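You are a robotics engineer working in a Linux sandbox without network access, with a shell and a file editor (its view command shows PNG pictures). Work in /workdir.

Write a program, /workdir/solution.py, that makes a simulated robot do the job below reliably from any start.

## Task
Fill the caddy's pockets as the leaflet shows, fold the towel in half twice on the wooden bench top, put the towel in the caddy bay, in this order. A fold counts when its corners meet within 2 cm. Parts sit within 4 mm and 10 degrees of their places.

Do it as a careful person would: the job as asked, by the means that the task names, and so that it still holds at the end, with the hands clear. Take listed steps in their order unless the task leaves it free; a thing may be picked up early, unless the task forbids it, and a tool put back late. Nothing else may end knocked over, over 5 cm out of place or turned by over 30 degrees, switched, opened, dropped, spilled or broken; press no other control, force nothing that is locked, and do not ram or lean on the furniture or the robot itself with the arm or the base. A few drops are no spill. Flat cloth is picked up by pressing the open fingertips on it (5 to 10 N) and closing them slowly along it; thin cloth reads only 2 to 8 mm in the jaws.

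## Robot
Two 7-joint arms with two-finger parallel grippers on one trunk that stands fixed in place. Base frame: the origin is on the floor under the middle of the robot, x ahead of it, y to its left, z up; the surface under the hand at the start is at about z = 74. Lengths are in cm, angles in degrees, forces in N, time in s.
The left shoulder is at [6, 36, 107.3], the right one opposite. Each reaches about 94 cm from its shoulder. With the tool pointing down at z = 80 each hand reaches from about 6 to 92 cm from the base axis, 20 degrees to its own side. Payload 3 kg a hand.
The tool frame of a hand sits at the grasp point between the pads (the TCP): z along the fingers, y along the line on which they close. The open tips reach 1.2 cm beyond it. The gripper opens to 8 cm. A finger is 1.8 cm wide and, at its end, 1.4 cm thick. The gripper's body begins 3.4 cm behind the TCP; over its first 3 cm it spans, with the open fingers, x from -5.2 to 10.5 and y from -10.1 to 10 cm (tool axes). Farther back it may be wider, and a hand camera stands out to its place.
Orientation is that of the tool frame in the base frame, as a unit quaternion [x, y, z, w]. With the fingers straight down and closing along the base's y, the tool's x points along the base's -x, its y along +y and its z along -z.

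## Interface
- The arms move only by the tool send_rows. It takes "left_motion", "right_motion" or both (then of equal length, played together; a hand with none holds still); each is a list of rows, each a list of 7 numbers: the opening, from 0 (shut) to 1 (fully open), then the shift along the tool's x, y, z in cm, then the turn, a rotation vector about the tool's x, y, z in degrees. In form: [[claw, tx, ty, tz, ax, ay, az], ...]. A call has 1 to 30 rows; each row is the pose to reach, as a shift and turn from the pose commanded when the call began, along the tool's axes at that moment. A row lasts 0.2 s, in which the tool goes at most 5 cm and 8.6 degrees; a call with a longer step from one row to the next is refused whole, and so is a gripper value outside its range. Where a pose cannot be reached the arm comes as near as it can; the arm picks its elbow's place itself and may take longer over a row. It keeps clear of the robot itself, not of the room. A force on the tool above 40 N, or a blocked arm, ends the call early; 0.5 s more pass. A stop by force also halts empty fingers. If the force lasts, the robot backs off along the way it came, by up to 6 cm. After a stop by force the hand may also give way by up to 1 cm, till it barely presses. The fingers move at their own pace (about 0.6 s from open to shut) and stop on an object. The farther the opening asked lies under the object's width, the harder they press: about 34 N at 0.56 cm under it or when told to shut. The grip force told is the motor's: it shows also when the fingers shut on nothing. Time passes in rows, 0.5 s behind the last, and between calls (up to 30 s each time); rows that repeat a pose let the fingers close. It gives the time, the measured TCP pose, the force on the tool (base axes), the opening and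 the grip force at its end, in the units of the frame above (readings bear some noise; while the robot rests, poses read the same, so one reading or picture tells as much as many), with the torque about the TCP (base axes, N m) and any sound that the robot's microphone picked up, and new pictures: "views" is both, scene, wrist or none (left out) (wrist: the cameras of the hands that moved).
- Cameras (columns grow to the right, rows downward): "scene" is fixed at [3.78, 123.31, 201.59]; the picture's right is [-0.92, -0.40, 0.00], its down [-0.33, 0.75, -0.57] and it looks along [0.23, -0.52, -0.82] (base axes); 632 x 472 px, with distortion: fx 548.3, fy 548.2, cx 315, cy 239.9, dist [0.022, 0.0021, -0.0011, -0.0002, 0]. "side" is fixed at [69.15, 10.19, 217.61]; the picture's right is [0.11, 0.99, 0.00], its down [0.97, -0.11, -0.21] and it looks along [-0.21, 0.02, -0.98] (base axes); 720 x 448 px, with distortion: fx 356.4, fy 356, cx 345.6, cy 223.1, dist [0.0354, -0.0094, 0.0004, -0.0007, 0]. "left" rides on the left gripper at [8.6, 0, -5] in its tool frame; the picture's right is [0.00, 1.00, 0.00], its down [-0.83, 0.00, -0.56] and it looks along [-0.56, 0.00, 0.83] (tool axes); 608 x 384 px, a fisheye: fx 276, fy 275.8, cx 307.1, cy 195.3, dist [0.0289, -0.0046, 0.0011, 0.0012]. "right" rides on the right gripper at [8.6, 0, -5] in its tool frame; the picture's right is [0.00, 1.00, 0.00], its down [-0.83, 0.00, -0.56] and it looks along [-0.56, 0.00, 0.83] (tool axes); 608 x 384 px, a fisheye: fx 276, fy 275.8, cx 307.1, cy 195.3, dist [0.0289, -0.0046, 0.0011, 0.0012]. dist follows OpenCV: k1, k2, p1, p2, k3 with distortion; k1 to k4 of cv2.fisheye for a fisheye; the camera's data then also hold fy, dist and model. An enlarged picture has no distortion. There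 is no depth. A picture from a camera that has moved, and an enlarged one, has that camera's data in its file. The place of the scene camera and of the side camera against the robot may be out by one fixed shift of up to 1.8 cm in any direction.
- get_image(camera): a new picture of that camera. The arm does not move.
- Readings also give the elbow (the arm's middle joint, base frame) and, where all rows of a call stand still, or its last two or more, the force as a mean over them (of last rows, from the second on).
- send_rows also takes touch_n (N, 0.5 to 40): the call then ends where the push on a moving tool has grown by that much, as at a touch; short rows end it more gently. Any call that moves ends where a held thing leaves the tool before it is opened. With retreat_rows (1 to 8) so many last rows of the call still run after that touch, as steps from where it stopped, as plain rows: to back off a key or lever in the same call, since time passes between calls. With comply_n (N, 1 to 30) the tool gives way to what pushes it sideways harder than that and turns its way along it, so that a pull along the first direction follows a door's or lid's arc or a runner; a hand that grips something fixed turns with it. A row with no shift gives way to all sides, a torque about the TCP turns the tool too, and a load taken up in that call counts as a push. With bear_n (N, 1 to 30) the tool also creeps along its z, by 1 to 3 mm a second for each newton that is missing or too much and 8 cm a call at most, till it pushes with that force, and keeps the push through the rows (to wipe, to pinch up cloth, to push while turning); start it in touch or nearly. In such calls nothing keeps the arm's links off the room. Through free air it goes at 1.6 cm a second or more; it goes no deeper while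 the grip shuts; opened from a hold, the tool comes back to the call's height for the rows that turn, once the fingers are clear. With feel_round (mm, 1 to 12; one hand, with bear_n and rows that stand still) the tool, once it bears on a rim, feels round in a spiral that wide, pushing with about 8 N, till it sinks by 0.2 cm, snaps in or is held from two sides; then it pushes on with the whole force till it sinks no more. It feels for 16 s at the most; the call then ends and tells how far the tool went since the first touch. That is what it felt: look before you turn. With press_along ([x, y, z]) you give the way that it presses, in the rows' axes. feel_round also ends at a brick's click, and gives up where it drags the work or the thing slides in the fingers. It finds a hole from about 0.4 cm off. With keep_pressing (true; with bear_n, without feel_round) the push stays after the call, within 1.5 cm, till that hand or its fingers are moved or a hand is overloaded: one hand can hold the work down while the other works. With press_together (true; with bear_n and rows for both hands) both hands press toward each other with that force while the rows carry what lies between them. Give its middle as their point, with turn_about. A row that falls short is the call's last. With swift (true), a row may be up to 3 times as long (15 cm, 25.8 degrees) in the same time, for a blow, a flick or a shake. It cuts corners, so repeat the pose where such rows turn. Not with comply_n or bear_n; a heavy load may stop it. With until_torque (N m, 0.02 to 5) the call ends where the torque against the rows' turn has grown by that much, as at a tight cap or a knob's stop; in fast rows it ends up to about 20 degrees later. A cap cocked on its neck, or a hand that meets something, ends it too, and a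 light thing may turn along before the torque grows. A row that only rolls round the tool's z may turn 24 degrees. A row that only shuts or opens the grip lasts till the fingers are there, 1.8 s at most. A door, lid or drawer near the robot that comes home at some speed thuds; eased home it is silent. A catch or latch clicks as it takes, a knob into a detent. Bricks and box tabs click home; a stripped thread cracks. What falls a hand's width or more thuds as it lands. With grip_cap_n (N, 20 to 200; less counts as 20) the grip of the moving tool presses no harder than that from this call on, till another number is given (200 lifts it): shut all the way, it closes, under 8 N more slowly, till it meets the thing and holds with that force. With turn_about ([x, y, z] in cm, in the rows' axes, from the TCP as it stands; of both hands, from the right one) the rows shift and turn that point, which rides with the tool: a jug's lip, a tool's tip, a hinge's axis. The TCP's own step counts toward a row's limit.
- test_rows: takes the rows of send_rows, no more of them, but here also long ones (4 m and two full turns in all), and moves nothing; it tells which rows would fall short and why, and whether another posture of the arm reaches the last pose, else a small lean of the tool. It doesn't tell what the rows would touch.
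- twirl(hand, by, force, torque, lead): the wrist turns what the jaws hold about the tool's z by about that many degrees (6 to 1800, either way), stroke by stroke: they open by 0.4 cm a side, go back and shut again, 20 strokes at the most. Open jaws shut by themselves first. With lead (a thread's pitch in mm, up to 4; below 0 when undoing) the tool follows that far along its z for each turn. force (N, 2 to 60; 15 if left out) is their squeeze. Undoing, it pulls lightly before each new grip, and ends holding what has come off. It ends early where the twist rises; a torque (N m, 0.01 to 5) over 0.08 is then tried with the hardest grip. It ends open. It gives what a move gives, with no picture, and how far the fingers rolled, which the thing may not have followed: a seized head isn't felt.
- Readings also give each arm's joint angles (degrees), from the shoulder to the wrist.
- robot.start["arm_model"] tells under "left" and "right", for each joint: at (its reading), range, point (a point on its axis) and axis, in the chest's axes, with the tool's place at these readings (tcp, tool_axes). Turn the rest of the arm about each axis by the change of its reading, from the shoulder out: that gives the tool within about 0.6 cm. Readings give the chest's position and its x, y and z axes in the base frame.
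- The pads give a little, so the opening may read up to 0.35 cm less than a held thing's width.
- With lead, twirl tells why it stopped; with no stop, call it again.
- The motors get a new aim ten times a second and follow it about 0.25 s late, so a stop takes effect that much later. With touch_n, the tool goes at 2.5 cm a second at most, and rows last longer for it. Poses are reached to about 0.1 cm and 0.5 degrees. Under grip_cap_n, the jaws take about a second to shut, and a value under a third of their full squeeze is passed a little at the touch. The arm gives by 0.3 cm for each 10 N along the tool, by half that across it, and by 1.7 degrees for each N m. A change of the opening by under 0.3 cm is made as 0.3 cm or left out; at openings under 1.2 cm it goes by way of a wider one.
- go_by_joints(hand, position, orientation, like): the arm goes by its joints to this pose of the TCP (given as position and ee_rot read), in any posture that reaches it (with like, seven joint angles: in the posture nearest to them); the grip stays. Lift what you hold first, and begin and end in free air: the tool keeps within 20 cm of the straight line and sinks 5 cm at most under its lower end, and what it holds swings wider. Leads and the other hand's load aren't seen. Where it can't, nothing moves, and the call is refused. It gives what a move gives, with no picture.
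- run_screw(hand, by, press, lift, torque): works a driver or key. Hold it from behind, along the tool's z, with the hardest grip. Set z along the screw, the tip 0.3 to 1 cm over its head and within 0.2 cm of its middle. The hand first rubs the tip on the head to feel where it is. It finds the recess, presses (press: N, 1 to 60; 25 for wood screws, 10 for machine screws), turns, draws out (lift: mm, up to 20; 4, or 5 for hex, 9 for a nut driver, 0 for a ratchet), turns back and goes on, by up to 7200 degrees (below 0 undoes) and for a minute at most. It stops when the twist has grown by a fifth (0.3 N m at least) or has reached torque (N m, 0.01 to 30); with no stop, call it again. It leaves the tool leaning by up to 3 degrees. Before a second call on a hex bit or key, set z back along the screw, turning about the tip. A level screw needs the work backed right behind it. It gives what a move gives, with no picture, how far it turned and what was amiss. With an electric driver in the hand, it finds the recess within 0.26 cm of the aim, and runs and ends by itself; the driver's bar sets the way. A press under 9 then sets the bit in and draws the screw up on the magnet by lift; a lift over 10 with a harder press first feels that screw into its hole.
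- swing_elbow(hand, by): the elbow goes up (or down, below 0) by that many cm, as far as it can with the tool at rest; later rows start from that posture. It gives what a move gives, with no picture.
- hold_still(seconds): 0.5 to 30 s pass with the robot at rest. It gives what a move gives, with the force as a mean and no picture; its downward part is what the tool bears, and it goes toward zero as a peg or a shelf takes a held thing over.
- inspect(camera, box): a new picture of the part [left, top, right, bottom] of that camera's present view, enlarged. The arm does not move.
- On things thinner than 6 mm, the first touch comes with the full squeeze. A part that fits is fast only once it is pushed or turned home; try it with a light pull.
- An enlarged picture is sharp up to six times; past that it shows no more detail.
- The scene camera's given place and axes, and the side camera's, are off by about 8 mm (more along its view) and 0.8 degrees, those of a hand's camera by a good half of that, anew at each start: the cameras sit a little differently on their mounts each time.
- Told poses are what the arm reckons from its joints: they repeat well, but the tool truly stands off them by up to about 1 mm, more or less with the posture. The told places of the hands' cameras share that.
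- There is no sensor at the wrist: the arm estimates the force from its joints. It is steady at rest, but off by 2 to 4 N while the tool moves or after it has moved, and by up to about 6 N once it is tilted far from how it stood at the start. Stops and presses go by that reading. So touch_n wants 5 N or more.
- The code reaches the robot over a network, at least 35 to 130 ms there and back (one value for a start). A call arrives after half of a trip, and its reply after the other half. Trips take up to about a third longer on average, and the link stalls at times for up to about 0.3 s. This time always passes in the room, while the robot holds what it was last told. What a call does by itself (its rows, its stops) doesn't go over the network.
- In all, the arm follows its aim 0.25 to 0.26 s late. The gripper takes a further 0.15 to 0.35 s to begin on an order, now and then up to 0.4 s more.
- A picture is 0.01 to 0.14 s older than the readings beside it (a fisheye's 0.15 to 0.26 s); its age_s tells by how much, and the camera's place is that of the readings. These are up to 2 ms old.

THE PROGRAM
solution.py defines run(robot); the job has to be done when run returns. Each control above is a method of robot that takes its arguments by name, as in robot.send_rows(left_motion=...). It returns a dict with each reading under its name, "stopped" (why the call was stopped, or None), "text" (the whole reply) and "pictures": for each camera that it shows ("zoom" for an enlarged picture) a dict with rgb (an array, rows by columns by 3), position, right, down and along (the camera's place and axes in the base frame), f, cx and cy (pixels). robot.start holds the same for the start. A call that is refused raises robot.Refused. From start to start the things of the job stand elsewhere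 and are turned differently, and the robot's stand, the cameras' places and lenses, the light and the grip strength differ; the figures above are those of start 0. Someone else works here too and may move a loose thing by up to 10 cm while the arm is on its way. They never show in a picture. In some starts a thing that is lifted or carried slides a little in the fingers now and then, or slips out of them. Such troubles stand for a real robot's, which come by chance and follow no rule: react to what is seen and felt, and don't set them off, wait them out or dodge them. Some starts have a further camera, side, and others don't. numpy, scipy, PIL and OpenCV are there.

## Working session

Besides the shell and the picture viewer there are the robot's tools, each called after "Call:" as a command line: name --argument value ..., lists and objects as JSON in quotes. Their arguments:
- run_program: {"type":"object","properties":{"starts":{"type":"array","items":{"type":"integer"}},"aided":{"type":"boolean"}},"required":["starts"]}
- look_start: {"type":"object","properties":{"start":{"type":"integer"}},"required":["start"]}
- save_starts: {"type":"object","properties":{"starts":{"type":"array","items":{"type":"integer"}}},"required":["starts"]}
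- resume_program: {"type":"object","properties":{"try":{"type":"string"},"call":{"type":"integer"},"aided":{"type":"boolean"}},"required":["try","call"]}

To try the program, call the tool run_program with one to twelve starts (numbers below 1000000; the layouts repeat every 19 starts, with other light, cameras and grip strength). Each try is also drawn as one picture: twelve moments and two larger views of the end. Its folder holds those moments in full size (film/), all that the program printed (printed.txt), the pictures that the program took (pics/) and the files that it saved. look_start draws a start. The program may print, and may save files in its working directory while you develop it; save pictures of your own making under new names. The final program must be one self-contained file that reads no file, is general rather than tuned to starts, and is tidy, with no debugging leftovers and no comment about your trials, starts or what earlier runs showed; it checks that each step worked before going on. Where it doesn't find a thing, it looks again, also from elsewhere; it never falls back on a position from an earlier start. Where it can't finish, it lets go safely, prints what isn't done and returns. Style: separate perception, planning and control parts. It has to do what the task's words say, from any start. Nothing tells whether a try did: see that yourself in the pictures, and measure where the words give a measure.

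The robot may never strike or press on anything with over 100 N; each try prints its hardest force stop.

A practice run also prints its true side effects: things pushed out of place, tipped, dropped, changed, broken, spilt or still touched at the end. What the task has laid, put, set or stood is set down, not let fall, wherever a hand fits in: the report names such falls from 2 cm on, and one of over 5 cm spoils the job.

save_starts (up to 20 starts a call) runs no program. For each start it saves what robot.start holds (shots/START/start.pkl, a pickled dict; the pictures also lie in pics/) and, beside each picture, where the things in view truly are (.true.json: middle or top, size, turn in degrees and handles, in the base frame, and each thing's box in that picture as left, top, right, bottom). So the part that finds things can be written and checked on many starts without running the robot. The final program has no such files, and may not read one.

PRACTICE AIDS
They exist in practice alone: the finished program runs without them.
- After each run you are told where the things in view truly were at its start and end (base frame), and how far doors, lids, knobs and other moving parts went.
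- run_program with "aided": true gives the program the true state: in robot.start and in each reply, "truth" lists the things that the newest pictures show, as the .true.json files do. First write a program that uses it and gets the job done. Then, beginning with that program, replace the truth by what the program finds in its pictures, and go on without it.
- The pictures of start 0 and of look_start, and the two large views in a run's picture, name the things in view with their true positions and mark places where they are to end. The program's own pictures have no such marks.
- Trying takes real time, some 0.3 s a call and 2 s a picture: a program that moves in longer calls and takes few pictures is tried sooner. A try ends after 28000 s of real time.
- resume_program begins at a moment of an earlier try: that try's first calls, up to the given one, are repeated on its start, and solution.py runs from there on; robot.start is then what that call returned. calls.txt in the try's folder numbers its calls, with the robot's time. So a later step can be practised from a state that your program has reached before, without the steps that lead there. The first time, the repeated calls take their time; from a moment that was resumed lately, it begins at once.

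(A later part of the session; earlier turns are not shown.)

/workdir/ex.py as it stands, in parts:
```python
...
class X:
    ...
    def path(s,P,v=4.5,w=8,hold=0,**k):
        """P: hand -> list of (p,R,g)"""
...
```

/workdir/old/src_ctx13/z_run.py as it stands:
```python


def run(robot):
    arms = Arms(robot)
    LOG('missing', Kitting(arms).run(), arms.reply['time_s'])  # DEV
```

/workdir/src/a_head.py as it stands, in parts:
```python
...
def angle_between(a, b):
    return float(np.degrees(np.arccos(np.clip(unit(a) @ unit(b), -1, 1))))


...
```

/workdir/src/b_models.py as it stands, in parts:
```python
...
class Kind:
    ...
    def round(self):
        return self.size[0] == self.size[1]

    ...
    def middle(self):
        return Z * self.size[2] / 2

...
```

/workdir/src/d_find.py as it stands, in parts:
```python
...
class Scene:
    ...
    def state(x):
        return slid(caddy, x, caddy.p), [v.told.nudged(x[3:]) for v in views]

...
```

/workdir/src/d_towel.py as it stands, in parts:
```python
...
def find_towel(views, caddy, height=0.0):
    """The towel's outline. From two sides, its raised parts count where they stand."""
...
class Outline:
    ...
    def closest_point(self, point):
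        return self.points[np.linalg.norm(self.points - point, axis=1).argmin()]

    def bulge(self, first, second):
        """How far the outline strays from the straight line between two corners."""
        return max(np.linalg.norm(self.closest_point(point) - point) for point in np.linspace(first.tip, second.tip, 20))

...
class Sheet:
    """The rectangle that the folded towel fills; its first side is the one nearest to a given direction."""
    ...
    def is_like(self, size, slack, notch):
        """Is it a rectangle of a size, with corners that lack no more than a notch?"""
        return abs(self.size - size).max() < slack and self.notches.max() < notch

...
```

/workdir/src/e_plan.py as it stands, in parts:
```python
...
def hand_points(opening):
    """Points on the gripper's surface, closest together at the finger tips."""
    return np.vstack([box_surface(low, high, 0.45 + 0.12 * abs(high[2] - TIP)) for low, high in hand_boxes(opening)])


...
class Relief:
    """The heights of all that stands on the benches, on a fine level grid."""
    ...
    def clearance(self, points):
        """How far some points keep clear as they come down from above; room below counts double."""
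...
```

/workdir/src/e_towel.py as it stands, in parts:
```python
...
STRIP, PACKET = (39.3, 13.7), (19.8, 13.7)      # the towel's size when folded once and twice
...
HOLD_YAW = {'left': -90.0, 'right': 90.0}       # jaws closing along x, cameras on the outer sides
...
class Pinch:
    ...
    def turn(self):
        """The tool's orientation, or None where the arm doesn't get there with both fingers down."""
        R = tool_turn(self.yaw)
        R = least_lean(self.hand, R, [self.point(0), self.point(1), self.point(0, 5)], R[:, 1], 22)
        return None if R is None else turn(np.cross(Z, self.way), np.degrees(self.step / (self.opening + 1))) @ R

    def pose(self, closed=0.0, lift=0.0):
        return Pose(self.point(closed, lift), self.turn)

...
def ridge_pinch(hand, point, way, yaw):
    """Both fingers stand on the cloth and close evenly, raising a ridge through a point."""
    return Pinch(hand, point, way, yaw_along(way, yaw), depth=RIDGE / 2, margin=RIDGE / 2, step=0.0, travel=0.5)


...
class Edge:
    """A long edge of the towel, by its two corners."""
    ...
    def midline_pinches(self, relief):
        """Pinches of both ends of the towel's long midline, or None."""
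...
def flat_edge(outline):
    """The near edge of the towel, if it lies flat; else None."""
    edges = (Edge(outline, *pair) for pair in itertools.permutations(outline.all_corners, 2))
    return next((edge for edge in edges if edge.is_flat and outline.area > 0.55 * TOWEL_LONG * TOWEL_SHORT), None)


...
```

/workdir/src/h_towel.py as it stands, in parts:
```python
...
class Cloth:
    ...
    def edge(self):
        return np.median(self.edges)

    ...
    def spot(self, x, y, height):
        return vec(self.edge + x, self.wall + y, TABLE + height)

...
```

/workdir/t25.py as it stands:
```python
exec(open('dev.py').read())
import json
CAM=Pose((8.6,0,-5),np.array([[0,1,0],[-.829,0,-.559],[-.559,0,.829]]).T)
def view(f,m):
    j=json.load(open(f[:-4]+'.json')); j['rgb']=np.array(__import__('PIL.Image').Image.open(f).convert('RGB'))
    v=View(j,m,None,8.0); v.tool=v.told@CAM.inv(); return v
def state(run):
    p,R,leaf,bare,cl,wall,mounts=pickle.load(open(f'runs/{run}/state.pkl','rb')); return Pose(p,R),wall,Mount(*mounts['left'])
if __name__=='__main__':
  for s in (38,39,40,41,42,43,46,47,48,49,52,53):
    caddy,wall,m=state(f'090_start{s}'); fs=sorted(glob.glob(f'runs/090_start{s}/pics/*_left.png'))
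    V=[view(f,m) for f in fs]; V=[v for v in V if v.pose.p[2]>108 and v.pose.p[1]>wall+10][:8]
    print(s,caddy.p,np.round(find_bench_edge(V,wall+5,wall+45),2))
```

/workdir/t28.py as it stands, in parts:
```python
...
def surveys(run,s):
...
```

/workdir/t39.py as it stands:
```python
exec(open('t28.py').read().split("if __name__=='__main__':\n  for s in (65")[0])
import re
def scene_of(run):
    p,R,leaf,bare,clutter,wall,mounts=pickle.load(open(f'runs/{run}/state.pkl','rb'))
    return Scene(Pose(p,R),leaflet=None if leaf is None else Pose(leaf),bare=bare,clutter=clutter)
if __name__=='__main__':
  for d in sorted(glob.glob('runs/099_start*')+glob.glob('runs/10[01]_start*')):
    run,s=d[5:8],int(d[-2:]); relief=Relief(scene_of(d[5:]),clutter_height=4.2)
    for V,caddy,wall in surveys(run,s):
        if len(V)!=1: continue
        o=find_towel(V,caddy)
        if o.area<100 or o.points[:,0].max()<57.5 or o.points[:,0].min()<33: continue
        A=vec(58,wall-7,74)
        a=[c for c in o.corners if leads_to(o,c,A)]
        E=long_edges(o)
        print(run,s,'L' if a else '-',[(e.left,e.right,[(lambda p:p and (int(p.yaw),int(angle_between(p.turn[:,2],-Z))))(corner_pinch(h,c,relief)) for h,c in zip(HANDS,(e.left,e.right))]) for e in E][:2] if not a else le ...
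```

```bash
cd /workdir && head -30 t28.py; cat > t45.py <<'E'
exec(open('t39.py').read().split("if __name__=='__main__':\n  for d in")[0])
import sys
for s in sys.argv[2:]:
    run=sys.argv[1]
    relief=Relief(scene_of(f'{run}_start{s}'),clutter_height=4.2)
    for V,caddy,wall in surveys(run,s):
        if len(V)!=2: continue
        o=find_towel(V,caddy)
        if o.area<700: continue
        e=flat_edge(o); print(run,s,round(wall,1),round(o.area),o.all_corners,bool(e))
        E=[Edge(o,*p) for p in itertools.permutations(o.all_corners,2)]
        E=[e for e in E if angle_between(e.along,Y)<30 and angle_between(e.left.sides[1],-e.along)<30 and np.linalg.norm(e.left.tip-e.right.tip)>30]
        for e in E:
            print('   len %.1f doubt %.1f %.1f straight %.0f %.0f bulge %.1f'%(np.linalg.norm(e.left.tip-e.right.tip),e.left.doubt,e.right.doubt,e.left.straight[0],e.right.straight[1],o.bulge(e.left,e.right)),e.is_flat,bool(e.midline_pinches(relief)))
            inward=np.cross(e.along,Z)
            if not e.midline_pinches(relief):
              for hand,corner,way in (('left',e.left,-e.along),('right',e.right,e.along)):
                end=o.closest_point(corner.tip+13.6*inward)
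                for inset in (1.1,1.6,2.4,3.2):
                    p=ridge_pinch(hand,end+inset*way,-inward,HOLD_YAW[hand])
                    print('   ',hand,p.edge[:2],p.turn is not None and (round(angle_between(p.turn[:,2],-Z)),round(float(relief.clearance(p.pose(lift=0.3)(hand_points(p.opening)))),1)),end='')
                print()
E
python t45.py 102 1016 1035 1054 1018 1014 1017 1011 1022 1025
```

```text
exec(open('t25.py').read().split("if __name__")[0])
import sys
def surveys(run,s):
    caddy,wall,m=state(f'{run}_start{s}'); fs=sorted(glob.glob(f'runs/{run}_start{s}/pics/*_left.png'))
    V=[view(f,m) for f in fs][9:]; i=0
    isa=lambda a: a.pose.p[2]>112 and abs(a.pose.R[0,2]-.31)<.05
    isb=lambda b: b.pose.p[2]>112 and abs(b.pose.R[1,2]+.31)<.05
    while i<len(V):
        if i+1<len(V) and isa(V[i]) and isb(V[i+1]): yield V[i:i+2],caddy,wall; i+=2
        else:
            if isb(V[i]): yield V[i:i+1],caddy,wall
            i+=1
if __name__=='__main__':
  for s in (65,71,63):
    for V,caddy,wall in surveys('094',s):
        o=find_towel(V,caddy); e=near_edge(o)
        if e and e.is_flat and len(V)==2:
            u=-e.along; n=np.cross(e.along,Z)
            for v in V:
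                P=e.left.tip+np.arange(0,40,.2)[:,None,None]*u+np.arange(2,9,.5)[:,None]*n
                c=sample(v.rgb,v.project(P)); q=(c[...,1]/c[...,0]).mean(1)
                pk=[i for i in range(3,195) if q[i]==q[max(i-6,0):i+7].max() and q[i]>.45]
                P=e.left.tip+np.arange(0,28,.2)[:,None,None]*n+np.arange(8,16,.5)[:,None]*u
                c=sample(v.rgb,v.project(P)); q2=(c[...,1]/c[...,0]).mean(1)
                pk2=[i for i in range(3,125) if q2[i]==q2[max(i-6,0):i+7].max() and q2[i]>.45]
                print(s,round(e.shortfall,1),np.array(pk)*.2,q[pk],np.median(q).round(2),np.array(pk2)*.2, q[pk[0]-5:pk[0]+6])
102 1016 33.3 957 [(29.3,37.3 a90 s27/27), (56.9,38.7 a95 s27/25), (57.0,72.3 a49 s5/3), (32.8,76.2 a93 s22/12)] True
   len 39.1 doubt 0.1 0.0 straight 22 27 bulge 1.9 True True
102 1016 33.3 1051 [(35.7,34.7 a93 s39/26), (61.8,37.5 a78 s26/38), (57.5,75.9 a89 s38/27), (30.3,73.6 a89 s27/39)] True
   len 39.2 doubt 0.0 0.0 straight 27 26 bulge 0.9 True False
    left [43.98 73.7 ] (0, 1.1)    left [44.05 73.2 ] (0, 1.1)    left [44.16 72.41] (0, 1.1)    left [44.26 71.62] (0, 1.1)
    right [48.96 37.92] False    right [48.89 38.42] False    right [48.78 39.21] False    right [48.68 40.  ] False
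102 1035 33.0 831 [(30.4,35.3 a89 s33/24), (54.4,36.8 a92 s24/33), (54.0,71.6 a57 s3/25), (29.2,68.6 a92 s20/33)] False
   len 33.4 doubt 0.0 0.0 straight 20 24 bulge 0.6 False True
102 1035 33.0 1028 [(32.4,36.8 a85 s38/27), (59.5,38.5 a86 s27/37), (58.0,75.8 a75 s37/3), (32.6,76.5 a94 s23/34)] True
   len 39.8 doubt 0.1 0.1 straight 23 27 bulge 1.2 True False
    left [46.19 74.5 ] (0, 0.8)    left [46.19 74.  ] (0, 1.1)    left [46.18 73.2 ] (0, 1.1)    left [46.18 72.4 ] (0, 1.1)
    right [45.93 38.7 ] False    right [45.94 39.2 ] False    right [45.94 40.  ] False    right [45.94 40.8 ] False
102 1054 33.2 862 [(33.5,37.3 a93 s38/21), (56.7,36.9 a35 s4/9), (55.2,74.6 a81 s9/23), (31.7,76.2 a89 s23/38)] True
   len 38.9 doubt 0.0 0.1 straight 23 21 bulge 1.2 True False
    left [45.38 74.1 ] (0, 1.1)    left [45.4 73.6] (0, 1.1)    left [45.44 72.8 ] (0, 1.1)    left [45.47 72.  ] (0, 1.1)
    right [47.07 39.11] False    right [47.05 39.61] False    right [47.01 40.4 ] False    right [46.98 41.2 ] False
102 1054 33.2 896 [(37.1,33.5 a87 s38/21), (57.6,36.7 a99 s20/23), (56.0,75.5 a79 s30/24), (32.2,71.5 a93 s24/38)] True
   len 38.3 doubt 0.1 0.0 straight 24 21 bulge 0.5 True False
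    left [45.73 72.52] (0, 1.1)    left [45.79 72.02] (0, 1.1)    left [45.9  71.23] (0, 1.1)    left [46.   70.44] (0, 1.1)
    right [50.38 36.89] False    right [50.31 37.39] False    right [50.21 38.18] False    right [50.11 38.97] False
102 1018 23.2 765 [(38.0,28.9 a87 s24/22), (60.0,28.8 a90 s22/29), (62.7,62.5 a82 s7/5), (44.0,67.7 a93 s13/23)] False
   len 39.3 doubt 0.1 0.0 straight 13 22 bulge 2.4 False True
102 1018 23.2 729 [(38.7,29.6 a88 s19/18), (61.3,27.7 a36 s8/4), (61.0,63.1 a84 s12/17), (44.3,67.7 a95 s17/25)] False
   len 38.6 doubt 0.2 0.0 straight 17 18 bulge 3.1 False True
102 1014 23.2 801 [(40.4,23.5 a91 s27/20), (59.7,26.6 a97 s19/34), (60.2,62.7 a35 s2/3), (38.2,62.9 a89 s18/29)] True
   len 39.5 doubt 0.0 0.0 straight 18 20 bulge 1.6 True True
102 1017 23.3 736 [(46.7,30.4 a127 s25/3), (53.3,26.2 a110 s5/7), (64.1,28.6 a69 s3/10), (58.2,65.6 a91 s38/22), (36.2,61.4 a86 s22/29)] False
   len 32.8 doubt 0.0 2.9 straight 22 3 bulge 1.2 False False
    left [50.04 62.92] (0, 1.1)    left [50.2  62.45] (0, 1.1)    left [50.45 61.69] (0, 1.1)    left [50.71 60.94] (0, 1.1)
    right [62.27 36.59] False    right [62.11 37.06] False    right [61.85 37.82] False    right [61.6  38.58] False
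   len 39.1 doubt 0.0 1.6 straight 22 7 bulge 4.0 False False
    left [49.19 62.8 ] (0, 1.1)    left [49.41 62.35] (0, 1.1)    left [49.76 61.63] (0, 1.1)    left [50.11 60.91] (0, 1.1)
    right [63.02 32.28] False    right [62.8  32.73] False    right [62.45 33.45] False    right [62.1  34.17] False
102 1017 23.3 786 [(48.5,23.4 a87 s19/9), (60.4,27.2 a39 s3/5), (61.6,60.8 a88 s26/26), (34.8,58.2 a95 s26/21)] False
   len 37.4 doubt 0.2 0.0 straight 26 9 bulge 4.4 False False
    left [48.16 59.15] (0, 1.1)    left [48.34 58.69] (0, 1.1)    left [48.63 57.94] (0, 1.1)    left [48.92 57.2 ] (0, 1.1)
    right [60.63 29.3 ] False    right [60.45 29.76] False    right [60.16 30.51] False    right [59.87 31.25] False
102 1011 23.3 893 [(35.6,26.2 a87 s27/27), (62.5,28.7 a95 s27/30), (62.3,61.3 a61 s4/2), (41.0,64.7 a90 s13/13)] False
   len 38.9 doubt 0.0 0.0 straight 13 27 bulge 3.7 False True
102 1011 23.3 1064 [(37.4,24.3 a95 s39/24), (61.7,25.7 a115 s24/2), (61.9,64.4 a96 s34/27), (34.8,63.4 a91 s27/39)] True
   len 39.2 doubt 0.0 0.2 straight 27 24 bulge 0.3 True True
102 1022 23.2 1053 [(33.3,27.8 a89 s38/27), (60.3,26.4 a92 s27/38), (62.8,64.1 a96 s37/26), (36.7,66.8 a108 s25/8)] False
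   len 39.1 doubt 1.1 0.0 straight 25 27 bulge 0.9 False True
102 1022 23.2 922 [(35.5,26.8 a95 s39/23), (59.1,27.0 a86 s23/39), (59.3,65.3 a88 s38/23), (35.8,66.0 a89 s23/39)] True
   len 39.2 doubt 0.0 0.2 straight 23 23 bulge 0.6 True True
102 1025 23.2 928 [(36.2,27.2 a89 s36/27), (63.0,29.4 a93 s27/31), (61.6,62.8 a53 s4/26), (36.1,63.1 a93 s25/36)] False
   len 36.0 doubt 0.0 0.0 straight 25 27 bulge 0.7 False True
102 1025 23.2 928 [(37.1,26.4 a94 s39/24), (61.2,27.7 a77 s24/33), (59.4,62.4 a129 s5/5), (56.0,66.3 a129 s5/21), (35.1,65.8 a91 s21/39)] True
   len 39.5 doubt 0.0 0.1 straight 21 24 bulge 0.7 True True
```

```bash
cd /workdir && cat > t46.py <<'E'
exec(open('t39.py').read().split("if __name__=='__main__':\n  for d in")[0])
import sys,os
for d in sorted(sum([glob.glob(f'runs/{r}_start*') for r in sys.argv[1:]],[])):
    run,s=d[5:8],d.split('start')[1]
    if not os.path.exists(d+'/state.pkl'): continue
    L=[l for l in open(d+'/log.txt') if '@ sheet' in l and 430<float(re.search(r'area (\d+)',l)[1])<680]
    if not L: continue
    O=[]
    for V,caddy,wall in surveys(run,s):
        if len(V)!=2: continue
        o=find_towel(V,caddy)
        if 430<o.area<680: O.append((o,Sheet(o,Y)))
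    for l in L:
        m=np.array(re.search(r'sheet \[\s*([\d.-]+)\s+([\d.-]+)',l).groups(),float)
        if not O: continue
        o,sh=min(O,key=lambda t:np.linalg.norm(t[1].middle[:2]-m))
        C=[min(o.all_corners,key=lambda c:np.linalg.norm(c.tip-sh.spot(*g))) for g in ((1,1),(1,-1),(-1,-1),(-1,1))]
        T=np.array([c.tip for c in C]); D=np.linalg.norm(T-np.roll(T,-1,0),axis=1)
        print(run,s,re.search(r'pairs [\d.]+ [\d.]+',l)[0],'size',sh.size.round(1),'n%.1f'%sh.notches.max(),sh.is_like(STRIP,.7,1.6),'| ends %.1f %.1f near %.1f far %.1f'%(D[0],D[2],D[1],D[3]),'doubt %.1f'%max(c.doubt for c in C),len(o.all_corners),round(o.area))
E
python t46.py 096 097 098 099 100 101 102
```

```text
100 57 pairs 3.0 1.2 size [39.1 13.7] n0.9 True | ends 13.2 13.5 near 39.0 far 39.4 doubt 1.0 4 526
100 59 pairs 2.1 2.0 size [39.8 13.6] n1.3 True | ends 12.5 13.0 near 40.1 far 39.6 doubt 1.3 4 535
100 62 pairs 1.1 1.2 size [39.5 13.7] n1.2 True | ends 13.5 11.3 near 39.4 far 40.0 doubt 0.7 4 525
100 64 pairs 0.5 2.6 size [39.6 13.8] n0.7 True | ends 13.7 13.6 near 38.9 far 39.9 doubt 0.5 4 542
100 65 pairs 1.6 1.2 size [39.4 13.6] n0.7 True | ends 13.1 13.6 near 39.4 far 39.6 doubt 0.1 4 532
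100 66 pairs 1.0 1.0 size [39.1 14. ] n1.0 True | ends 13.3 13.3 near 39.3 far 38.9 doubt 0.0 4 530
100 67 pairs 2.2 3.6 size [40.1 14.7] n1.9 False | ends 13.4 13.7 near 38.2 far 39.2 doubt 3.1 5 558
100 67 pairs 0.9 1.0 size [39.4 13.8] n0.7 True | ends 13.2 13.4 near 39.5 far 38.9 doubt 0.8 4 535
100 69 pairs 0.3 0.6 size [39.6 13.9] n0.7 True | ends 13.5 13.6 near 39.4 far 40.1 doubt 0.1 4 548
100 72 pairs 0.2 0.4 size [39. 14.] n0.8 True | ends 13.5 13.4 near 39.5 far 38.9 doubt 0.1 4 531
100 73 pairs 1.1 1.1 size [39.5 13.6] n1.0 True | ends 13.0 13.5 near 39.2 far 39.8 doubt 0.7 4 535
100 74 pairs 1.7 0.8 size [39.6 14.2] n0.8 True | ends 13.4 13.4 near 39.9 far 39.2 doubt 0.2 4 537
101 76 pairs 0.3 0.6 size [39.5 14.2] n1.2 True | ends 13.1 13.8 near 39.7 far 39.5 doubt 0.4 4 545
101 76 pairs 1.3 0.9 size [40.1 13.8] n1.2 False | ends 13.0 13.5 near 40.2 far 39.5 doubt 0.3 4 546
101 77 pairs 1.3 0.2 size [39.7 14. ] n0.7 True | ends 13.4 13.9 near 39.5 far 39.9 doubt 0.2 4 549
101 79 pairs 0.6 0.8 size [39.6 13.9] n0.7 True | ends 13.4 13.5 near 39.9 far 39.5 doubt 0.1 4 537
101 81 pairs 0.2 0.3 size [39.  14.5] n1.2 False | ends 13.4 13.6 near 39.5 far 38.6 doubt 0.1 4 538
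101 82 pairs 1.0 0.6 size [38.9 14.4] n1.3 True | ends 13.7 13.3 near 39.3 far 38.8 doubt 0.1 4 527
101 84 pairs 1.5 1.0 size [39.6 14.4] n1.0 True | ends 13.6 13.6 near 40.2 far 38.6 doubt 0.1 4 541
101 84 pairs 0.6 1.8 size [39.9 14. ] n0.8 True | ends 13.8 13.6 near 39.9 far 39.8 doubt 0.3 4 549
101 89 pairs 0.1 0.7 size [39.2 14.4] n1.1 True | ends 13.4 13.8 near 39.6 far 38.9 doubt 0.4 4 541
101 90 pairs 0.5 0.6 size [39.4 14.1] n0.7 True | ends 13.6 13.6 near 40.1 far 39.2 doubt 0.1 4 544
101 94 pairs 0.6 1.9 size [39.8 14. ] n0.9 True | ends 13.4 13.1 near 40.1 far 39.7 doubt 0.1 4 552
102 1009 pairs 0.9 1.6 size [39.6 14.2] n1.1 True | ends 13.6 13.1 near 40.0 far 38.8 doubt 0.3 4 540
102 1011 pairs 1.1 1.1 size [39.5 14.1] n1.1 True | ends 13.6 13.5 near 39.3 far 39.6 doubt 0.4 4 546
102 1014 pairs 0.6 1.0 size [39.1 15. ] n1.7 False | ends 13.9 13.6 near 39.8 far 37.1 doubt 0.2 4 533
102 1016 pairs 0.8 0.8 size [38.6 14.7] n1.6 False | ends 13.4 13.3 near 39.1 far 37.1 doubt 0.2 4 524
102 1019 pairs 0.2 0.9 size [39.4 14.3] n1.0 True | ends 13.4 13.6 near 40.2 far 39.2 doubt 0.1 4 542
102 1022 pairs 1.0 0.6 size [39.4 14.1] n1.3 True | ends 13.1 12.5 near 39.9 far 39.2 doubt 0.2 4 537
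102 1023 pairs 1.1 0.9 size [39.3 14.2] n1.3 True | ends 13.2 13.6 near 39.7 far 39.5 doubt 0.3 4 541
102 1025 pairs 1.1 0.9 size [39.3 14.1] n1.1 True | ends 13.5 13.4 near 39.3 far 39.4 doubt 0.4 4 539
```

```bash
cd /workdir && for r in 097 098 099 100 101; do python lh.py $r $(ls -d runs/${r}_start* | sed 's/.*start//') 2>/dev/null | grep -A1 -E " E R\((5|6)[0-9]," | cut -c1-110; done; sed -n 1,60p src/b_models.py | grep -n -i -A8 "CADDY_BODY"; cat src/z_run.py; cat r_x.py
```

```text
  #11 round 180.1 E R(61,27)w0.31 L(62,64)w0.25 SPAN 38.8 4.9 
  #14 round 233.4 E R(34,27)w0.28 L(34,64)w0.31 SPAN 37.4 2.9 


# ======================================================================================
# The job as a whole
# ======================================================================================

def clear_off(arms):
    """Lower what a hand still holds till it rests, let go, and lift both hands clear."""
    for hand in HANDS:
        if arms.openings[hand] == 0 and arms.width(hand) > 0.06:
            pose = arms.pose(hand)
            arms.go(hand, Pose(at_height(pose.p, 3), pose.R), speed=1, touch_n=6)
        arms.set_jaws(hand, min(arms.width(hand) + 2, OPEN))
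        pose = arms.pose(hand)
        arms.go(hand, pose.shifted(Z * max(TABLE + 20 - pose.p[2], 0)), speed=3)


def run(robot):
    arms = Arms(robot)
    undone = ['the pockets are not filled', 'the towel does not lie neatly folded in the bay']
    try:
        kitting = Kitting(arms)
        undone[:1] = [f'the {name} is not in its pocket' for name in kitting.run()]
        LOG('PARTS', undone[:-1], arms.reply['time_s'])  # DEV
        cloth = Cloth(arms, kitting.scene)
        cloth.prepare()
        HOOK('prepared', cloth)  # DEV
        if TowelWork(cloth).run():
            undone.pop()
    except Stuck as reason:
        LOG('STUCK', reason)  # DEV
        print(f'Stopped: {reason}.')
        clear_off(arms)
    except Exception: LOG(__import__('traceback').format_exc())  # DEV
    LOG('RESULT', undone, arms.reply['time_s'])  # DEV
    print(f"Not done: {'; '.join(undone)}." if undone else 'Done.')
N = int(os.getcwd().split('start')[-1]) if 'start' in os.getcwd() else 0
def HOOK(kind, w, thing=None): pass
def run(robot):
    arms = Arms(robot)
    try:
        cloth = quick_scene(arms); cloth.cap = 400
        LOG('RESULT', TowelWork(cloth).run(), arms.reply['time_s'])
    except Stuck as reason: LOG('STUCK', reason)
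    except Exception: LOG(__import__('traceback').format_exc())
```

```bash
cd /workdir && cat src/f_control.py src/g_parts.py
```

```text
# ======================================================================================
# Control: the arms and their cameras
# ======================================================================================

HANDS = ('left', 'right')


class Stuck(Exception):
    """A step of the job cannot be done."""


@dataclass
class Step:
    """A corner of a hand's path. What is left out stays as it is."""
    pose: Pose = None
    opening: float = None
    rows: int = 1           # at least so many rows are taken to get there


class Arms:
    """The robot's controls, in terms of poses in the base frame."""

    def __init__(self, robot):
        self.robot, self.reply = robot, robot.start
        self.openings = {hand: min(self.width(hand), OPEN) for hand in HANDS}
        self.mounts = {hand: Mount() for hand in HANDS}
        self.reach = {}

    def pose(self, hand):
        return Pose(self.reply[f'{hand}_position'], Rotation.from_quat(self.reply[f'{hand}_ee_rot']).as_matrix())

    def width(self, hand):
        return self.reply[f'{hand}_width']

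    def force(self, hand):
        return vec(*self.reply.get(f'{hand}_mean force', self.reply[f'{hand}_wrist_force']))

    def is_wound_up(self, hand):
        """Has the shoulder turned so far that it hems the arm in?"""
        swing, _, twist = self.reply[f'{hand}_joint angles'][:3]
        return max(abs(swing), abs(twist)) > 100

    def _rows(self, hand, poses, openings):
        start, spin, rows = self.pose(hand).inv(), np.zeros(3), []
        for pose, opening in zip(poses, openings):
            short_way = rotvec(start.R @ pose.R)
            spin = min((short_way, short_way - 360 * unit(short_way)), key=lambda way: np.linalg.norm(way - spin))
            rows.append([float(value) for value in (np.clip(opening / OPEN, 0, 1), *(start @ pose).p, *spin)])
        return rows

    def follow(self, paths, speed=4.5, spin=7.5, **options):
        """Lead one or both hands through their steps together. Tells whether they got to the end.

        speed (cm) and spin (degrees) limit each row; the options are those of send_rows.
        """
        poses, openings = {h: [self.pose(h)] for h in paths}, {h: [self.openings[h]] for h in paths}
        for steps in zip(*paths.values()):
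            ends = {h: step.pose or poses[h][-1] for h, step in zip(paths, steps)}
            count = int(np.ceil(max([step.rows for step in steps]
                                    + [np.linalg.norm(ends[h].p - poses[h][-1].p) / speed for h in paths]
                                    + [turn_between(h, poses[h][-1], ends[h]) / spin for h in paths])))
            for hand, step in zip(paths, steps):
                poses[hand] += steps_between(hand, poses[hand][-1], ends[hand], count)
                last = openings[hand][-1]
                openings[hand] += list(np.linspace(last, last if step.opening is None else step.opening, count + 1)[1:])
        total = len(next(iter(poses.values()))) - 1
        for rows in np.array_split(np.arange(1, total + 1), (total + 29) // 30):
            part = slice(rows[0], rows[-1] + 1)
            motions = {f'{h}_motion': self._rows(h, poses[h][part], openings[h][part]) for h in paths}
            try:
                self.reply = self.robot.send_rows(**motions, **options)
            except self.robot.Refused:
                LOG('REFUSED', __import__('sys').exc_info()[1])  # DEV
                return False
            self.openings.update({h: openings[h][rows[-1]] for h in paths})
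            gaps = [self.pose(h).gap(poses[h][rows[-1]]) for h in paths]
            if VERBOSE or self.reply['stopped']: LOG('  ', self.reply['time_s'], (self.reply['stopped'] or '')[:110], *[f'{h[0]} {self.pose(h).p} F{self.force(h)} w{self.width(h)}' for h in paths], np.round(gaps, 2).tolist())  # DEV
            if self.reply['stopped'] or any(gap[0] > (3.0 if 'bear_n' in options else 0.8) or gap[1] > 4 for gap in gaps):
                if not self.reply['stopped']: LOG('   SHORT', np.round(gaps, 2).tolist(), [poses[h][rows[-1]] for h in paths], self.reply['text'][-420:].replace('\n', ' | '))  # DEV
                return False
        return True

    def go(self, hand, *poses, opening=None, **options):
        return self.follow({hand: [Step(pose, opening) for pose in poses]}, **options)

    def go_by_joints(self, hand, pose):
        """Go to a pose in the posture nearest to the one at the start. Tells whether the hand got there."""
        try:
            self.reply = self.robot.go_by_joints(hand=hand, position=pose.p.tolist(), like=self.robot.start[f'{hand}_joint angles'],
                                                 orientation=Rotation.from_matrix(pose.R).as_quat().tolist())
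        except self.robot.Refused:
            return False
        return self.pose(hand).gap(pose)[0] < 1.0

    def set_jaws(self, hand, opening):
        """Open or shut the jaws where the hand is, and return the width that they come to."""
        self.follow({hand: [Step(opening=opening)]})
        return self.width(hand)

    def can_reach(self, hand, pose):
        """Does the arm get to a pose by way of a point above it?"""
        key = (hand, *(pose.p / 3).round(), *(pose.R.ravel() * 6).round())
        if key not in self.reach:
            start = self.pose(hand)
            above = Pose((*pose.p[:2], max(pose.p[2], TABLE + 14)), pose.R)
            poses = steps_between(hand, start, above, 2 + int(turn_between(hand, start, above) / 45)) + [pose]
            try:
                answer = self.robot.test_rows(**{f'{hand}_motion': self._rows(hand, poses, [OPEN] * len(poses))})
                self.reach[key] = 'every row is in reach' in answer['text']
            except self.robot.Refused:
                self.reach[key] = False
            if not self.reach[key]: LOG('   out of reach', pose, 'from', start, len(poses), answer['text'][:330].replace('\n', ' | '))  # DEV
        return self.reach[key]

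    def _view(self, hand, picture):
        return View(picture, self.mounts[hand], self.pose(hand), self.width(hand))

    def look(self, hand):
        reply = self.robot.get_image(camera=hand)
        self.truth = reply.get('truth')  # DEV
        return self._view(hand, reply['pictures'][hand])

    def look_closer(self, hand, view, points):
        """An enlarged picture of some points in the hand camera's present view."""
        uv, (rows, cols) = view.project(points), view.raw.shape[:2]
        middle, half = (uv.min(0) + uv.max(0)) / 2, max(np.ptp(uv, axis=0).max() / 2 + 15, 50)
        box = np.clip([*(middle - half), *(middle + half)], 0, [cols - 1, rows - 1] * 2)
        return self._view(hand, self.robot.inspect(camera=hand, box=[int(edge) for edge in box])['pictures']['zoom'])


# ======================================================================================
# The job, first step: the parts go into their pockets
# ======================================================================================

WIDE_SEARCH = (1.5, 1.0, 0.6, 0.4, 0.25, 0.2)
PARKING = {'left': Pose((36, 62, 106), tool_turn(0)), 'right': Pose((36, -45, 106), tool_turn(0))}


class Kitting:
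    """Fills the caddy's pockets with the right hand."""
    hand = 'right'

    def __init__(self, arms):
        self.arms, self.scene, self.planner = arms, None, None

    # ---- looking

    def fly(self, end, opening=None, load=None):
        """Move over everything to a pose; load is a part in the jaws and its grip."""
        start = self.arms.pose(self.hand)
        points = hand_points(OPEN)
        if load:
            points = np.vstack([points, load[1].frame.inv()(part_points(load[0].kind))])
        relief = Relief(self.scene, without=load[:1] if load else ())
        up, across, _ = flight(self.hand, start, end, relief, points)
        return self.arms.follow({self.hand: [Step(up), Step(across, opening)]})

    def view_from(self, target, yaw, slant, distance):
        pose = viewpoint(self.hand, target, yaw, slant, distance)
        if self.scene and self.scene.clutter is not None:
            self.fly(pose, OPEN)
        else:
            self.arms.go(self.hand, pose, opening=OPEN)
        return self.arms.look(self.hand)

    def sight_caddy(self):
        """A picture from above that shows the caddy, and the caddy's rough pose."""
        for y in (-12, 10, -34):
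            view = self.view_from(vec(50, y, TABLE), 0, 20, 42)
            if self.scene is None:
                balance_colours(view)
            caddy = spot_caddy(view)
            if caddy:
                return view, caddy
        raise Stuck('the caddy was not found')

    def survey(self, side=0.0):
        """Look at the caddy and the spares from five sides and bring the scene up to date."""
        first, caddy = self.sight_caddy()
        middle = caddy((0, -20, 2)) + side * Y
        views = [first] + [self.view_from(middle + offset, *angles) for offset, *angles in
                           (((0, 0, 0), -60, 40, 32), ((-9, -1, 0), 30, 12, 27),
                            ((0, -2, 0), 90, 48, 32), ((11, -1, 0), 130, 15, 27))]
        if self.scene is None:
            self.scene = Scene(calibrate(views, caddy))
            self.scene.leaflet = find_leaflet(views, self.scene.caddy)
            self.planner = MovePlanner(self.hand, self.scene, functools.partial(self.arms.can_reach, self.hand))
        else:
            self.scene.move_caddy(refit_caddy(views, caddy, [], WIDE_SEARCH)[0])
        scene = self.scene
        scene.board = find_board(views, scene.caddy)
        known = [rated(fit_level(part, views, (0.5, 0.3, 0.2)), views) if scene.is_home(part)
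                 else polish(part, views, scene)[1] for part in scene.parts]
        scene.parts = [part for part in known if part.quality > 0.4]
        missing = [kind for kind, _, _ in POCKETS]
        for part in scene.parts:
            missing.remove(part.kind)
        if missing:
            y = scene.caddy.p[1]
            scene.parts += find_parts(views, missing, scene, (26, y - 52 + min(side, 0), TABLE + 0.3),
                                      (80, y + 15 + max(side, 0), TABLE + 9))
        map_benches(views, scene)
        LOG('survey', scene.caddy, 'mount', self.arms.mounts['right'].error, *[f'\n    {p.kind.name} {p.centre} T{p.tilt:.0f} y{heading(p.pose.R[:, 0]):.0f} q{p.quality:.2f} {"home" * scene.is_home(p)}' for p in scene.parts])  # DEV

    def examine(self, part):
        """Look at a part from both its ends and from above. Tells whether it is still there."""
        along = heading(part.pose.R[:, 2] if part.tilt > 10 else part.pose.R[:, 1])
        middle = middle_yaw(self.hand, part.centre)
        yaws = sorted((middle + wrap(along + offset - middle) for offset in (0, 180)),
                      reverse=yaw_and_lean(self.hand, self.arms.pose(self.hand))[0] > middle)
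        views = [self.view_from(part.centre, yaw, slant, 21)
                 for yaw, slant in ((yaws[0], 45), (np.mean(yaws), 20), (yaws[1], 45))]
        seen = fit_part(part.kind, part.centre, views, self.scene, [part])
        LOG('examined', part.kind.name, seen.centre, f'T{seen.tilt:.0f} q{seen.quality:.2f}', seen.pose, 'moved', np.round(seen.pose.gap(part.pose), 2), TRUE(self.arms, seen))  # DEV
        part.pose, part.sunk, part.examined = seen.pose, seen.sunk, seen.quality > 0.4
        return part.examined

    def choose_part(self, pocket):
        """The part that is to go into a pocket: one that stands upright and near it, if there is a choice."""
        for side in (0, -15, 15, None):
            spares = [p for p in self.scene.parts if p.kind is pocket[0] and not self.scene.is_home(p)]
            if spares or side is None:
                goal = self.scene.goal(pocket).p
                return min(spares, key=lambda p: p.tilt + np.linalg.norm(p.centre - goal), default=None)
            self.survey(side)

    # ---- handling

    def take(self, move):
        """Grip a part, after a last look at it. Tells whether it is in the jaws."""
        arms, hand, part, stop = self.arms, self.hand, move.part, move.take
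        hover = stop.tool.shifted(7 * way_in(stop.tool))
        if not self.fly(hover, stop.opening):
            return False
        view = arms.look(hand)
        seen = rated(fit_level(part, [view], (0.6, 0.3, 0.2)), [view])
        shift = np.linalg.norm(seen.centre - part.centre)
        LOG('hover', seen.centre - part.centre, f'turn {seen.pose.gap(part.pose)[1]:.1f} q{seen.quality:.2f}', TRUE(arms, seen))  # DEV
        if seen.quality < (0.15 if part.examined else 0.3) or shift > 0.7:
            return False
        tool = seen.pose @ part.pose.inv() @ stop.tool if seen.quality > 0.35 else stop.tool
        arms.go(hand, tool.shifted(7 * way_in(tool)))
        arms.go(hand, tool, touch_n=8)
        if np.linalg.norm(arms.pose(hand).p - tool.p) < 0.4:
            width = arms.set_jaws(hand, 0)
            LOG('gripped', width, 'of', move.grip.width, 'off', arms.pose(hand).p - tool.p, arms.force(hand))  # DEV
            if abs(width - move.grip.width + 0.15) < 0.5:
                return True
            arms.set_jaws(hand, stop.opening)
        arms.go(hand, hover, speed=2)
        return False

    def measure_grip(self, move):
        """The grip as the camera shows it, or None if the part is gone; the caddy is checked on the way."""
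        arms, hand, kind = self.arms, self.hand, move.part.kind
        if arms.width(hand) < 1.0:
            return None
        view = arms.look(hand)
        held = move.grip.frame.inv()
        close = arms.look_closer(hand, view, (view.tool @ held)(kind.corners))
        quality, fitted = fit_held(kind, held, [close])
        LOG('held', fitted.p - held.p, f'pitch {rotvec(fitted.R @ held.R.T)[1]:.1f} q{quality:.2f} w{arms.width(hand)}', TRUE(arms, Part(kind, view.tool @ fitted)))  # DEV
        if move.pocket:
            parts = [Part(kind, view.tool @ fitted)] + [part for part in self.scene.parts if part is not move.part]
            caddy, share = refit_caddy([view], self.scene.caddy, parts)
            LOG('caddy', caddy.p - self.scene.caddy.p, f'{heading(caddy.R[:, 0]):.2f} q{share:.2f}')  # DEV
            if share < 0.3:
                caddy, share = refit_caddy([view], spot_caddy(view) or caddy, parts, WIDE_SEARCH)
            if share >= 0.3:
                self.scene.move_caddy(caddy)
        return replace(move.grip, frame=fitted.inv()) if quality > 0.25 else move.grip

    def carry(self, move):
        """Bring a held part over its destination, planning anew if it has turned in the jaws."""
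        for _ in range(3):
            self.fly(move.leave.tool, load=(move.part, move.grip))
            grip = self.measure_grip(move)
            if grip is None:
                return None
            move = self.planner.revised(move, grip, self.arms.pose(self.hand)) or replace(move, grip=grip, pocket=None)
            tool = self.arms.pose(self.hand)
            if np.linalg.norm((tool.p - move.leave.tool.p)[:2]) < 1.0 and tool.gap(move.leave.tool)[1] < 10:
                break
        return move

    def seat(self, move):
        """Lower a held part into its pocket. Tells whether it went in."""
        arms, hand = self.arms, self.hand
        in_caddy = self.scene.caddy.inv() @ move.leave.part
        drop = (move.leave.tool.p - move.leave.part(move.grip.frame.p))[2]
        depth = FOAM_TOP - CADDY_FLOOR

        def tool_at(height):
            return (self.scene.caddy @ in_caddy @ move.grip.frame).shifted(Z * height)

        for _ in range(3):
            arms.go(hand, Pose((*tool_at(0).p[:2], arms.pose(hand).p[2]), tool_at(0).R), tool_at(depth + 0.7), speed=2)
            move.grip = self.measure_grip(move)
            if move.grip is None:
                return False
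            arms.go(hand, tool_at(depth + 0.4))
            arms.go(hand, tool_at(drop), speed=0.4, touch_n=7)
            height = arms.pose(hand).p[2] - tool_at(0).p[2]
            if height > 0.9:
                p0 = arms.pose(hand).p  # DEV
                on_the_rim = {'feel_round': 4} if height > depth - 0.65 else {}
                arms.follow({hand: [Step(rows=3 if on_the_rim else 10)]}, bear_n=8, **on_the_rim)
                LOG('FEEL', move.part.kind.name, 'depth', round(p0[2] - tool_at(0).p[2], 2), 'went', arms.pose(hand).p - p0, [l for l in arms.reply['text'].split('\n') if 'fe' in l or 'stop' in l])  # DEV
            short = arms.pose(hand).p[2] - tool_at(drop).p[2]
            LOG('seat short', round(short, 2), arms.pose(hand).p - tool_at(drop).p, arms.force(hand))  # DEV
            if short + drop < 0.9:
                return True
        arms.go(hand, tool_at(depth + 1))
        return False

    def let_go(self, move):
        arms, hand = self.arms, self.hand
        arms.set_jaws(hand, arms.width(hand) + 0.85)
        arms.go(hand, arms.pose(hand).shifted(5 * Z), speed=2)

    def set_down(self, move):
        self.arms.go(self.hand, move.leave.tool.shifted(Z), speed=2)
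        self.arms.go(self.hand, move.leave.tool.shifted(-0.05 * Z), speed=0.3, touch_n=6)
        self.let_go(move)
        move.part.pose, move.part.sunk, move.part.examined = move.leave.part, 0.0, False

    def perform(self, move):
        """Carry out a move. Tells whether the part is seen to be where it should be afterwards."""
        move = self.take(move) and self.carry(move)
        if not move:
            return False
        part, pocket = move.part, move.pocket
        if pocket and not self.seat(move):
            move = move.grip and self.planner.revised(replace(move, pocket=None), move.grip, self.arms.pose(self.hand))
            move = move and self.carry(move)
            if not move:
                return False
            pocket = None
        if not pocket:
            self.set_down(move)
            return self.examine(part)
        self.let_go(move)
        view = self.arms.look(self.hand)
        part.pose, part.sunk = self.scene.goal(pocket), FOAM_TOP - CADDY_FLOOR
        self.scene.move_caddy(refit_caddy([view], self.scene.caddy, self.scene.parts)[0])
        seen = rated(fit_level(part, [view], (0.5, 0.3, 0.2)), [view])
        LOG('placed', part.kind.name, seen.centre - part.centre, f'q{seen.quality:.2f}', TRUE(self.arms, seen))  # DEV
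        return seen.quality > 0.3 and self.scene.holds(pocket, seen)

    def clear_the_row(self):
        """Stand up the parts that lie close to the pockets while there is still room to grip them."""
        for part in list(self.scene.parts):
            if part.tilt > 25 and (self.scene.caddy.inv()(part.centre))[1] > -19.5 and self.examine(part):
                move = self.planner.move_part(part, None)
                if move and not self.perform(move):
                    return self.survey()

    def fill(self, pocket):
        """Bring a part into a pocket, by as many moves and new looks as it takes."""
        patience = 8
        while patience > 0 and not self.scene.is_filled(pocket):
            part = self.choose_part(pocket)
            if self.scene.is_filled(pocket) or part is None:
                return
            there = part.tilt < 3 or part.examined or self.examine(part)
            move = there and self.planner.next_move(part, pocket)
            patience -= 4 if move is None else 1
            if not (move and self.perform(move)):
                LOG('NO MOVE' if move is None else 'FAILED', part.kind.name)  # DEV
                self.survey()

    def run(self):
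        """Fill all pockets, and return the names of the parts that are not in them in the end."""
        self.arms.go('left', PARKING['left'])
        self.survey()
        self.clear_the_row()
        for _ in range(2):
            for pocket in POCKETS:
                self.fill(pocket)
            self.survey()
            missing = [pocket[0].name for pocket in POCKETS if not self.scene.is_filled(pocket)]
            if not missing:
                break
        return missing
```

```bash
cd /workdir && grep -n -B1 -A8 "^CADDY_BODY" src/b_models.py; grep -n -A14 "^def hand_points" src/*.py; grep -n -A32 "^class Relief" src/e_plan.py; cat r_x101.py; cat mkfull.sh; cat build.py
```

```text
144-POCKET_FLOORS = [well(*middle, size, FOAM_TOP - 0.13, CADDY_FLOOR, 'orange') for _, middle, size in POCKETS]
145:CADDY_BODY = [box(30.6, 28.4, (0, CADDY_FLOOR)), box(30.6, (-14.2, -6.0), (0, FOAM_TOP))]
146:CADDY_BODY += [box(30.6, (y, y + 0.4), (0, CADDY_RIM)) for y in (-14.2, -6.2, 13.8)]
147:CADDY_BODY += [box((x, x + 0.4), 28.4, (0, CADDY_RIM)) for x in (-15.3, 14.9)]
148-
149-# The spares board has a block with two holes for cells at its +x end.
150-BOARD_TOP, BLOCK_TOP = 1.1, 2.5
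151-BOARD = [box((-14.8, 10.7), 9.0, (0, BOARD_TOP), 'brown'), box((10.7, 14.8), 9.0, (0, BLOCK_TOP))]
152-BLOCK_HOLES = [(12.4, -2.2), (12.4, 2.2)]
153-
154-# The leaflet leans back from its foot; its frame is at the right end of the foot.
155-LEAFLET = [Solid(np.array([(x, y, z) for x, z in ((0, 0), (20, 0), (12, 27), (20, 27)) for y in (0, 43)], float))]
src/e_plan.py:63:def hand_points(opening):
src/e_plan.py-64-    """Points on the gripper's surface, closest together at the finger tips."""
src/e_plan.py-65-    return np.vstack([box_surface(low, high, 0.45 + 0.12 * abs(high[2] - TIP)) for low, high in hand_boxes(opening)])
src/e_plan.py-66-
src/e_plan.py-67-
src/e_plan.py-68-@functools.lru_cache(maxsize=None)
src/e_plan.py-69-def part_points(kind):
src/e_plan.py-70-    return np.vstack([box_surface(s.corners.min(0), s.corners.max(0), 0.6) for s in kind.solids if s.facing is None])
src/e_plan.py-71-
src/e_plan.py-72-
src/e_plan.py-73-class Relief:
src/e_plan.py-74-    """The heights of all that stands on the benches, on a fine level grid."""
src/e_plan.py-75-    STEP = 0.125
src/e_plan.py-76-    MARGINS = (0.12, 0.25, 0.45, 0.8, 1.3)
src/e_plan.py-77-
73:class Relief:
74-    """The heights of all that stands on the benches, on a fine level grid."""
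75-    STEP = 0.125
76-    MARGINS = (0.12, 0.25, 0.45, 0.8, 1.3)
77-
78-    def __init__(self, scene, without=(), clutter_height=7.0):
79-        self.origin = GROUND[0, 0, :2]
80-        fine = int(0.5 / self.STEP)
81-        self.heights = np.float32(TABLE + clutter_height * scene.clutter).repeat(fine, 0).repeat(fine, 1)
82-        solids = scene.fixtures() + [(s, scene.leaflet) for s in LEAFLET if scene.leaflet]
83-        solids += [(s, p.pose) for p in scene.parts if p not in without for s in p.kind.solids if s.facing is None]
84-        for solid, pose in solids:
85-            self._add(pose(solid.corners))
86-        self.swollen = []
87-        for margin in self.MARGINS:
88-            size = 2 * int(round(margin / self.STEP)) + 1
89-            self.swollen.append(cv2.dilate(self.heights, cv2.getStructuringElement(cv2.MORPH_ELLIPSE, (size, size))))
90-
91-    def _cells(self, points):
92-        cells = ((points[..., :2] - self.origin) / self.STEP).round().astype(int)
93-        return np.clip(cells, 0, np.array(self.heights.shape) - 1)
94-
95-    def _add(self, corners):
96-        (i0, j0), (i1, j1) = self._cells(corners.min(0)), self._cells(corners.max(0)) + 1
97-        xy = np.stack(np.mgrid[i0:i1, j0:j1], -1) * self.STEP + self.origin
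98-        sides, faces = ConvexHull(corners[:, :2]).equations, ConvexHull(corners).equations
99-        faces = np.unique(faces[faces[:, 2] > 0.05].round(4), axis=0)
100-        top = (-(xy @ faces[:, :2].T + faces[:, 3]) / faces[:, 2]).min(-1)
101-        inside = (xy @ sides[:, :2].T + sides[:, 2] < 0.02).all(-1)
102-        self.heights[i0:i1, j0:j1] = np.maximum(self.heights[i0:i1, j0:j1], top * inside)
103-
104-    def clearance(self, points):
105-        """How far some points keep clear as they come down from above; room below counts double."""
N = int(os.getcwd().split('start')[-1]) if 'start' in os.getcwd() else 0
COUNT = {}
class Forced(Exception): pass
def closeups(cloth, tag, target, views):
    for i, (yaw, slant, dist) in enumerate(views):
        v = cloth.view_from(target, yaw, slant, dist)
        pickle.dump((v.raw, v.told.p, v.told.R, v.tool.p, v.tool.R, v.opening, target, TOWEL(cloth.arms)[ORDER] if TOWEL(cloth.arms) is not None else None, cloth.scene.caddy.p, cloth.scene.caddy.R), open(f'c_{tag}_{i}.pkl', 'wb'))
def iron(cloth, tip, outward):
    arms = cloth.arms
    for yaw in (0, -45, 45, -90):
        at = lambda inside, height: cloth_pose('left', at_height(tip - inside * outward, TIP + height), yaw)
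        if cloth.relief.clearance(at(0.5, 0.6)(hand_points(0))) > 0.2: break
    else: return LOG('no room to iron')
    arms.go('left', cloth.raised('left', 12), at(4.5, 9), at(4.5, 2), opening=0.0)
    if arms.go('left', at(4, 0.7), at(0.6, 0.7), speed=0.8): arms.follow({'left': [Step(rows=14)]}, bear_n=5)
    arms.go('left', cloth.raised('left', 9), speed=2)
def HOOK(kind, w, thing=None):
    n = COUNT[kind] = COUNT.get(kind, 0) + 1
    if kind == 'prepared':
        f = w; arms, scene = f.arms, f.scene; f.cap = arms.reply['time_s'] + 560; arms.wall = f.wall; Folding.aside = 0.33 * (N % 2)
        pickle.dump((scene.caddy.p, scene.caddy.R, scene.leaflet and scene.leaflet.p, scene.bare, scene.clutter, f.wall, {h: (m.error, m.gain) for h, m in arms.mounts.items()}), open('state.pkl', 'wb'))
        return
    cloth = w.cloth; arms = cloth.arms
    if kind == 'flat':
        C = TOWEL(arms)
        if C is None: return
        C = C[ORDER]; todo = [i for i in (1, 2) if 0.8 < C[i, 2] - 74]
        for i in todo:
            out = unit(X + (Y if i == 1 else -Y)); iron(cloth, C[i] + 0.4 * out, out)
        if todo:
            LOG('IRONED'); pinches = w.spreading.run(); NAME(arms); return pinches
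    elif thing is not None and abs(thing.size - PACKET).max() < 1.5:
        if kind == 'bench': closeups(cloth, f'bench{n}', thing.spot(-1, -1), [(-150, 55, 26), (90, 55, 26), (130, 58, 27)])
        else: closeups(cloth, f'bay{n}', thing.spot(1, 1), [(-10, 50, 27), (-80, 55, 27)])
        cloth.arms.go('left', cloth.raised('left', 22))
        if n == 1 and N % 4 == (0 if kind == 'bench' else 1) and arms.reply['time_s'] < cloth.cap - 170:
            LOG('FORCED'); thing.size = thing.size + 3
cat src/z_run.py r_x.py > r_run.py; python build.py r_run.py
import glob,sys
final='final' in sys.argv
extra=[a for a in sys.argv[1:] if a.endswith('.py')]
files=sorted(glob.glob('/workdir/src/*.py'))
if extra: files=files[:-1]+extra
s=''.join(open(f).read() for f in files)
if final: s=''.join(l for l in s.splitlines(True) if not l.rstrip().endswith('# DEV'))
compile(s,'solution.py','exec'); open('/workdir/solution.py','w').write(s); print(len(s.splitlines()),'lines')
```

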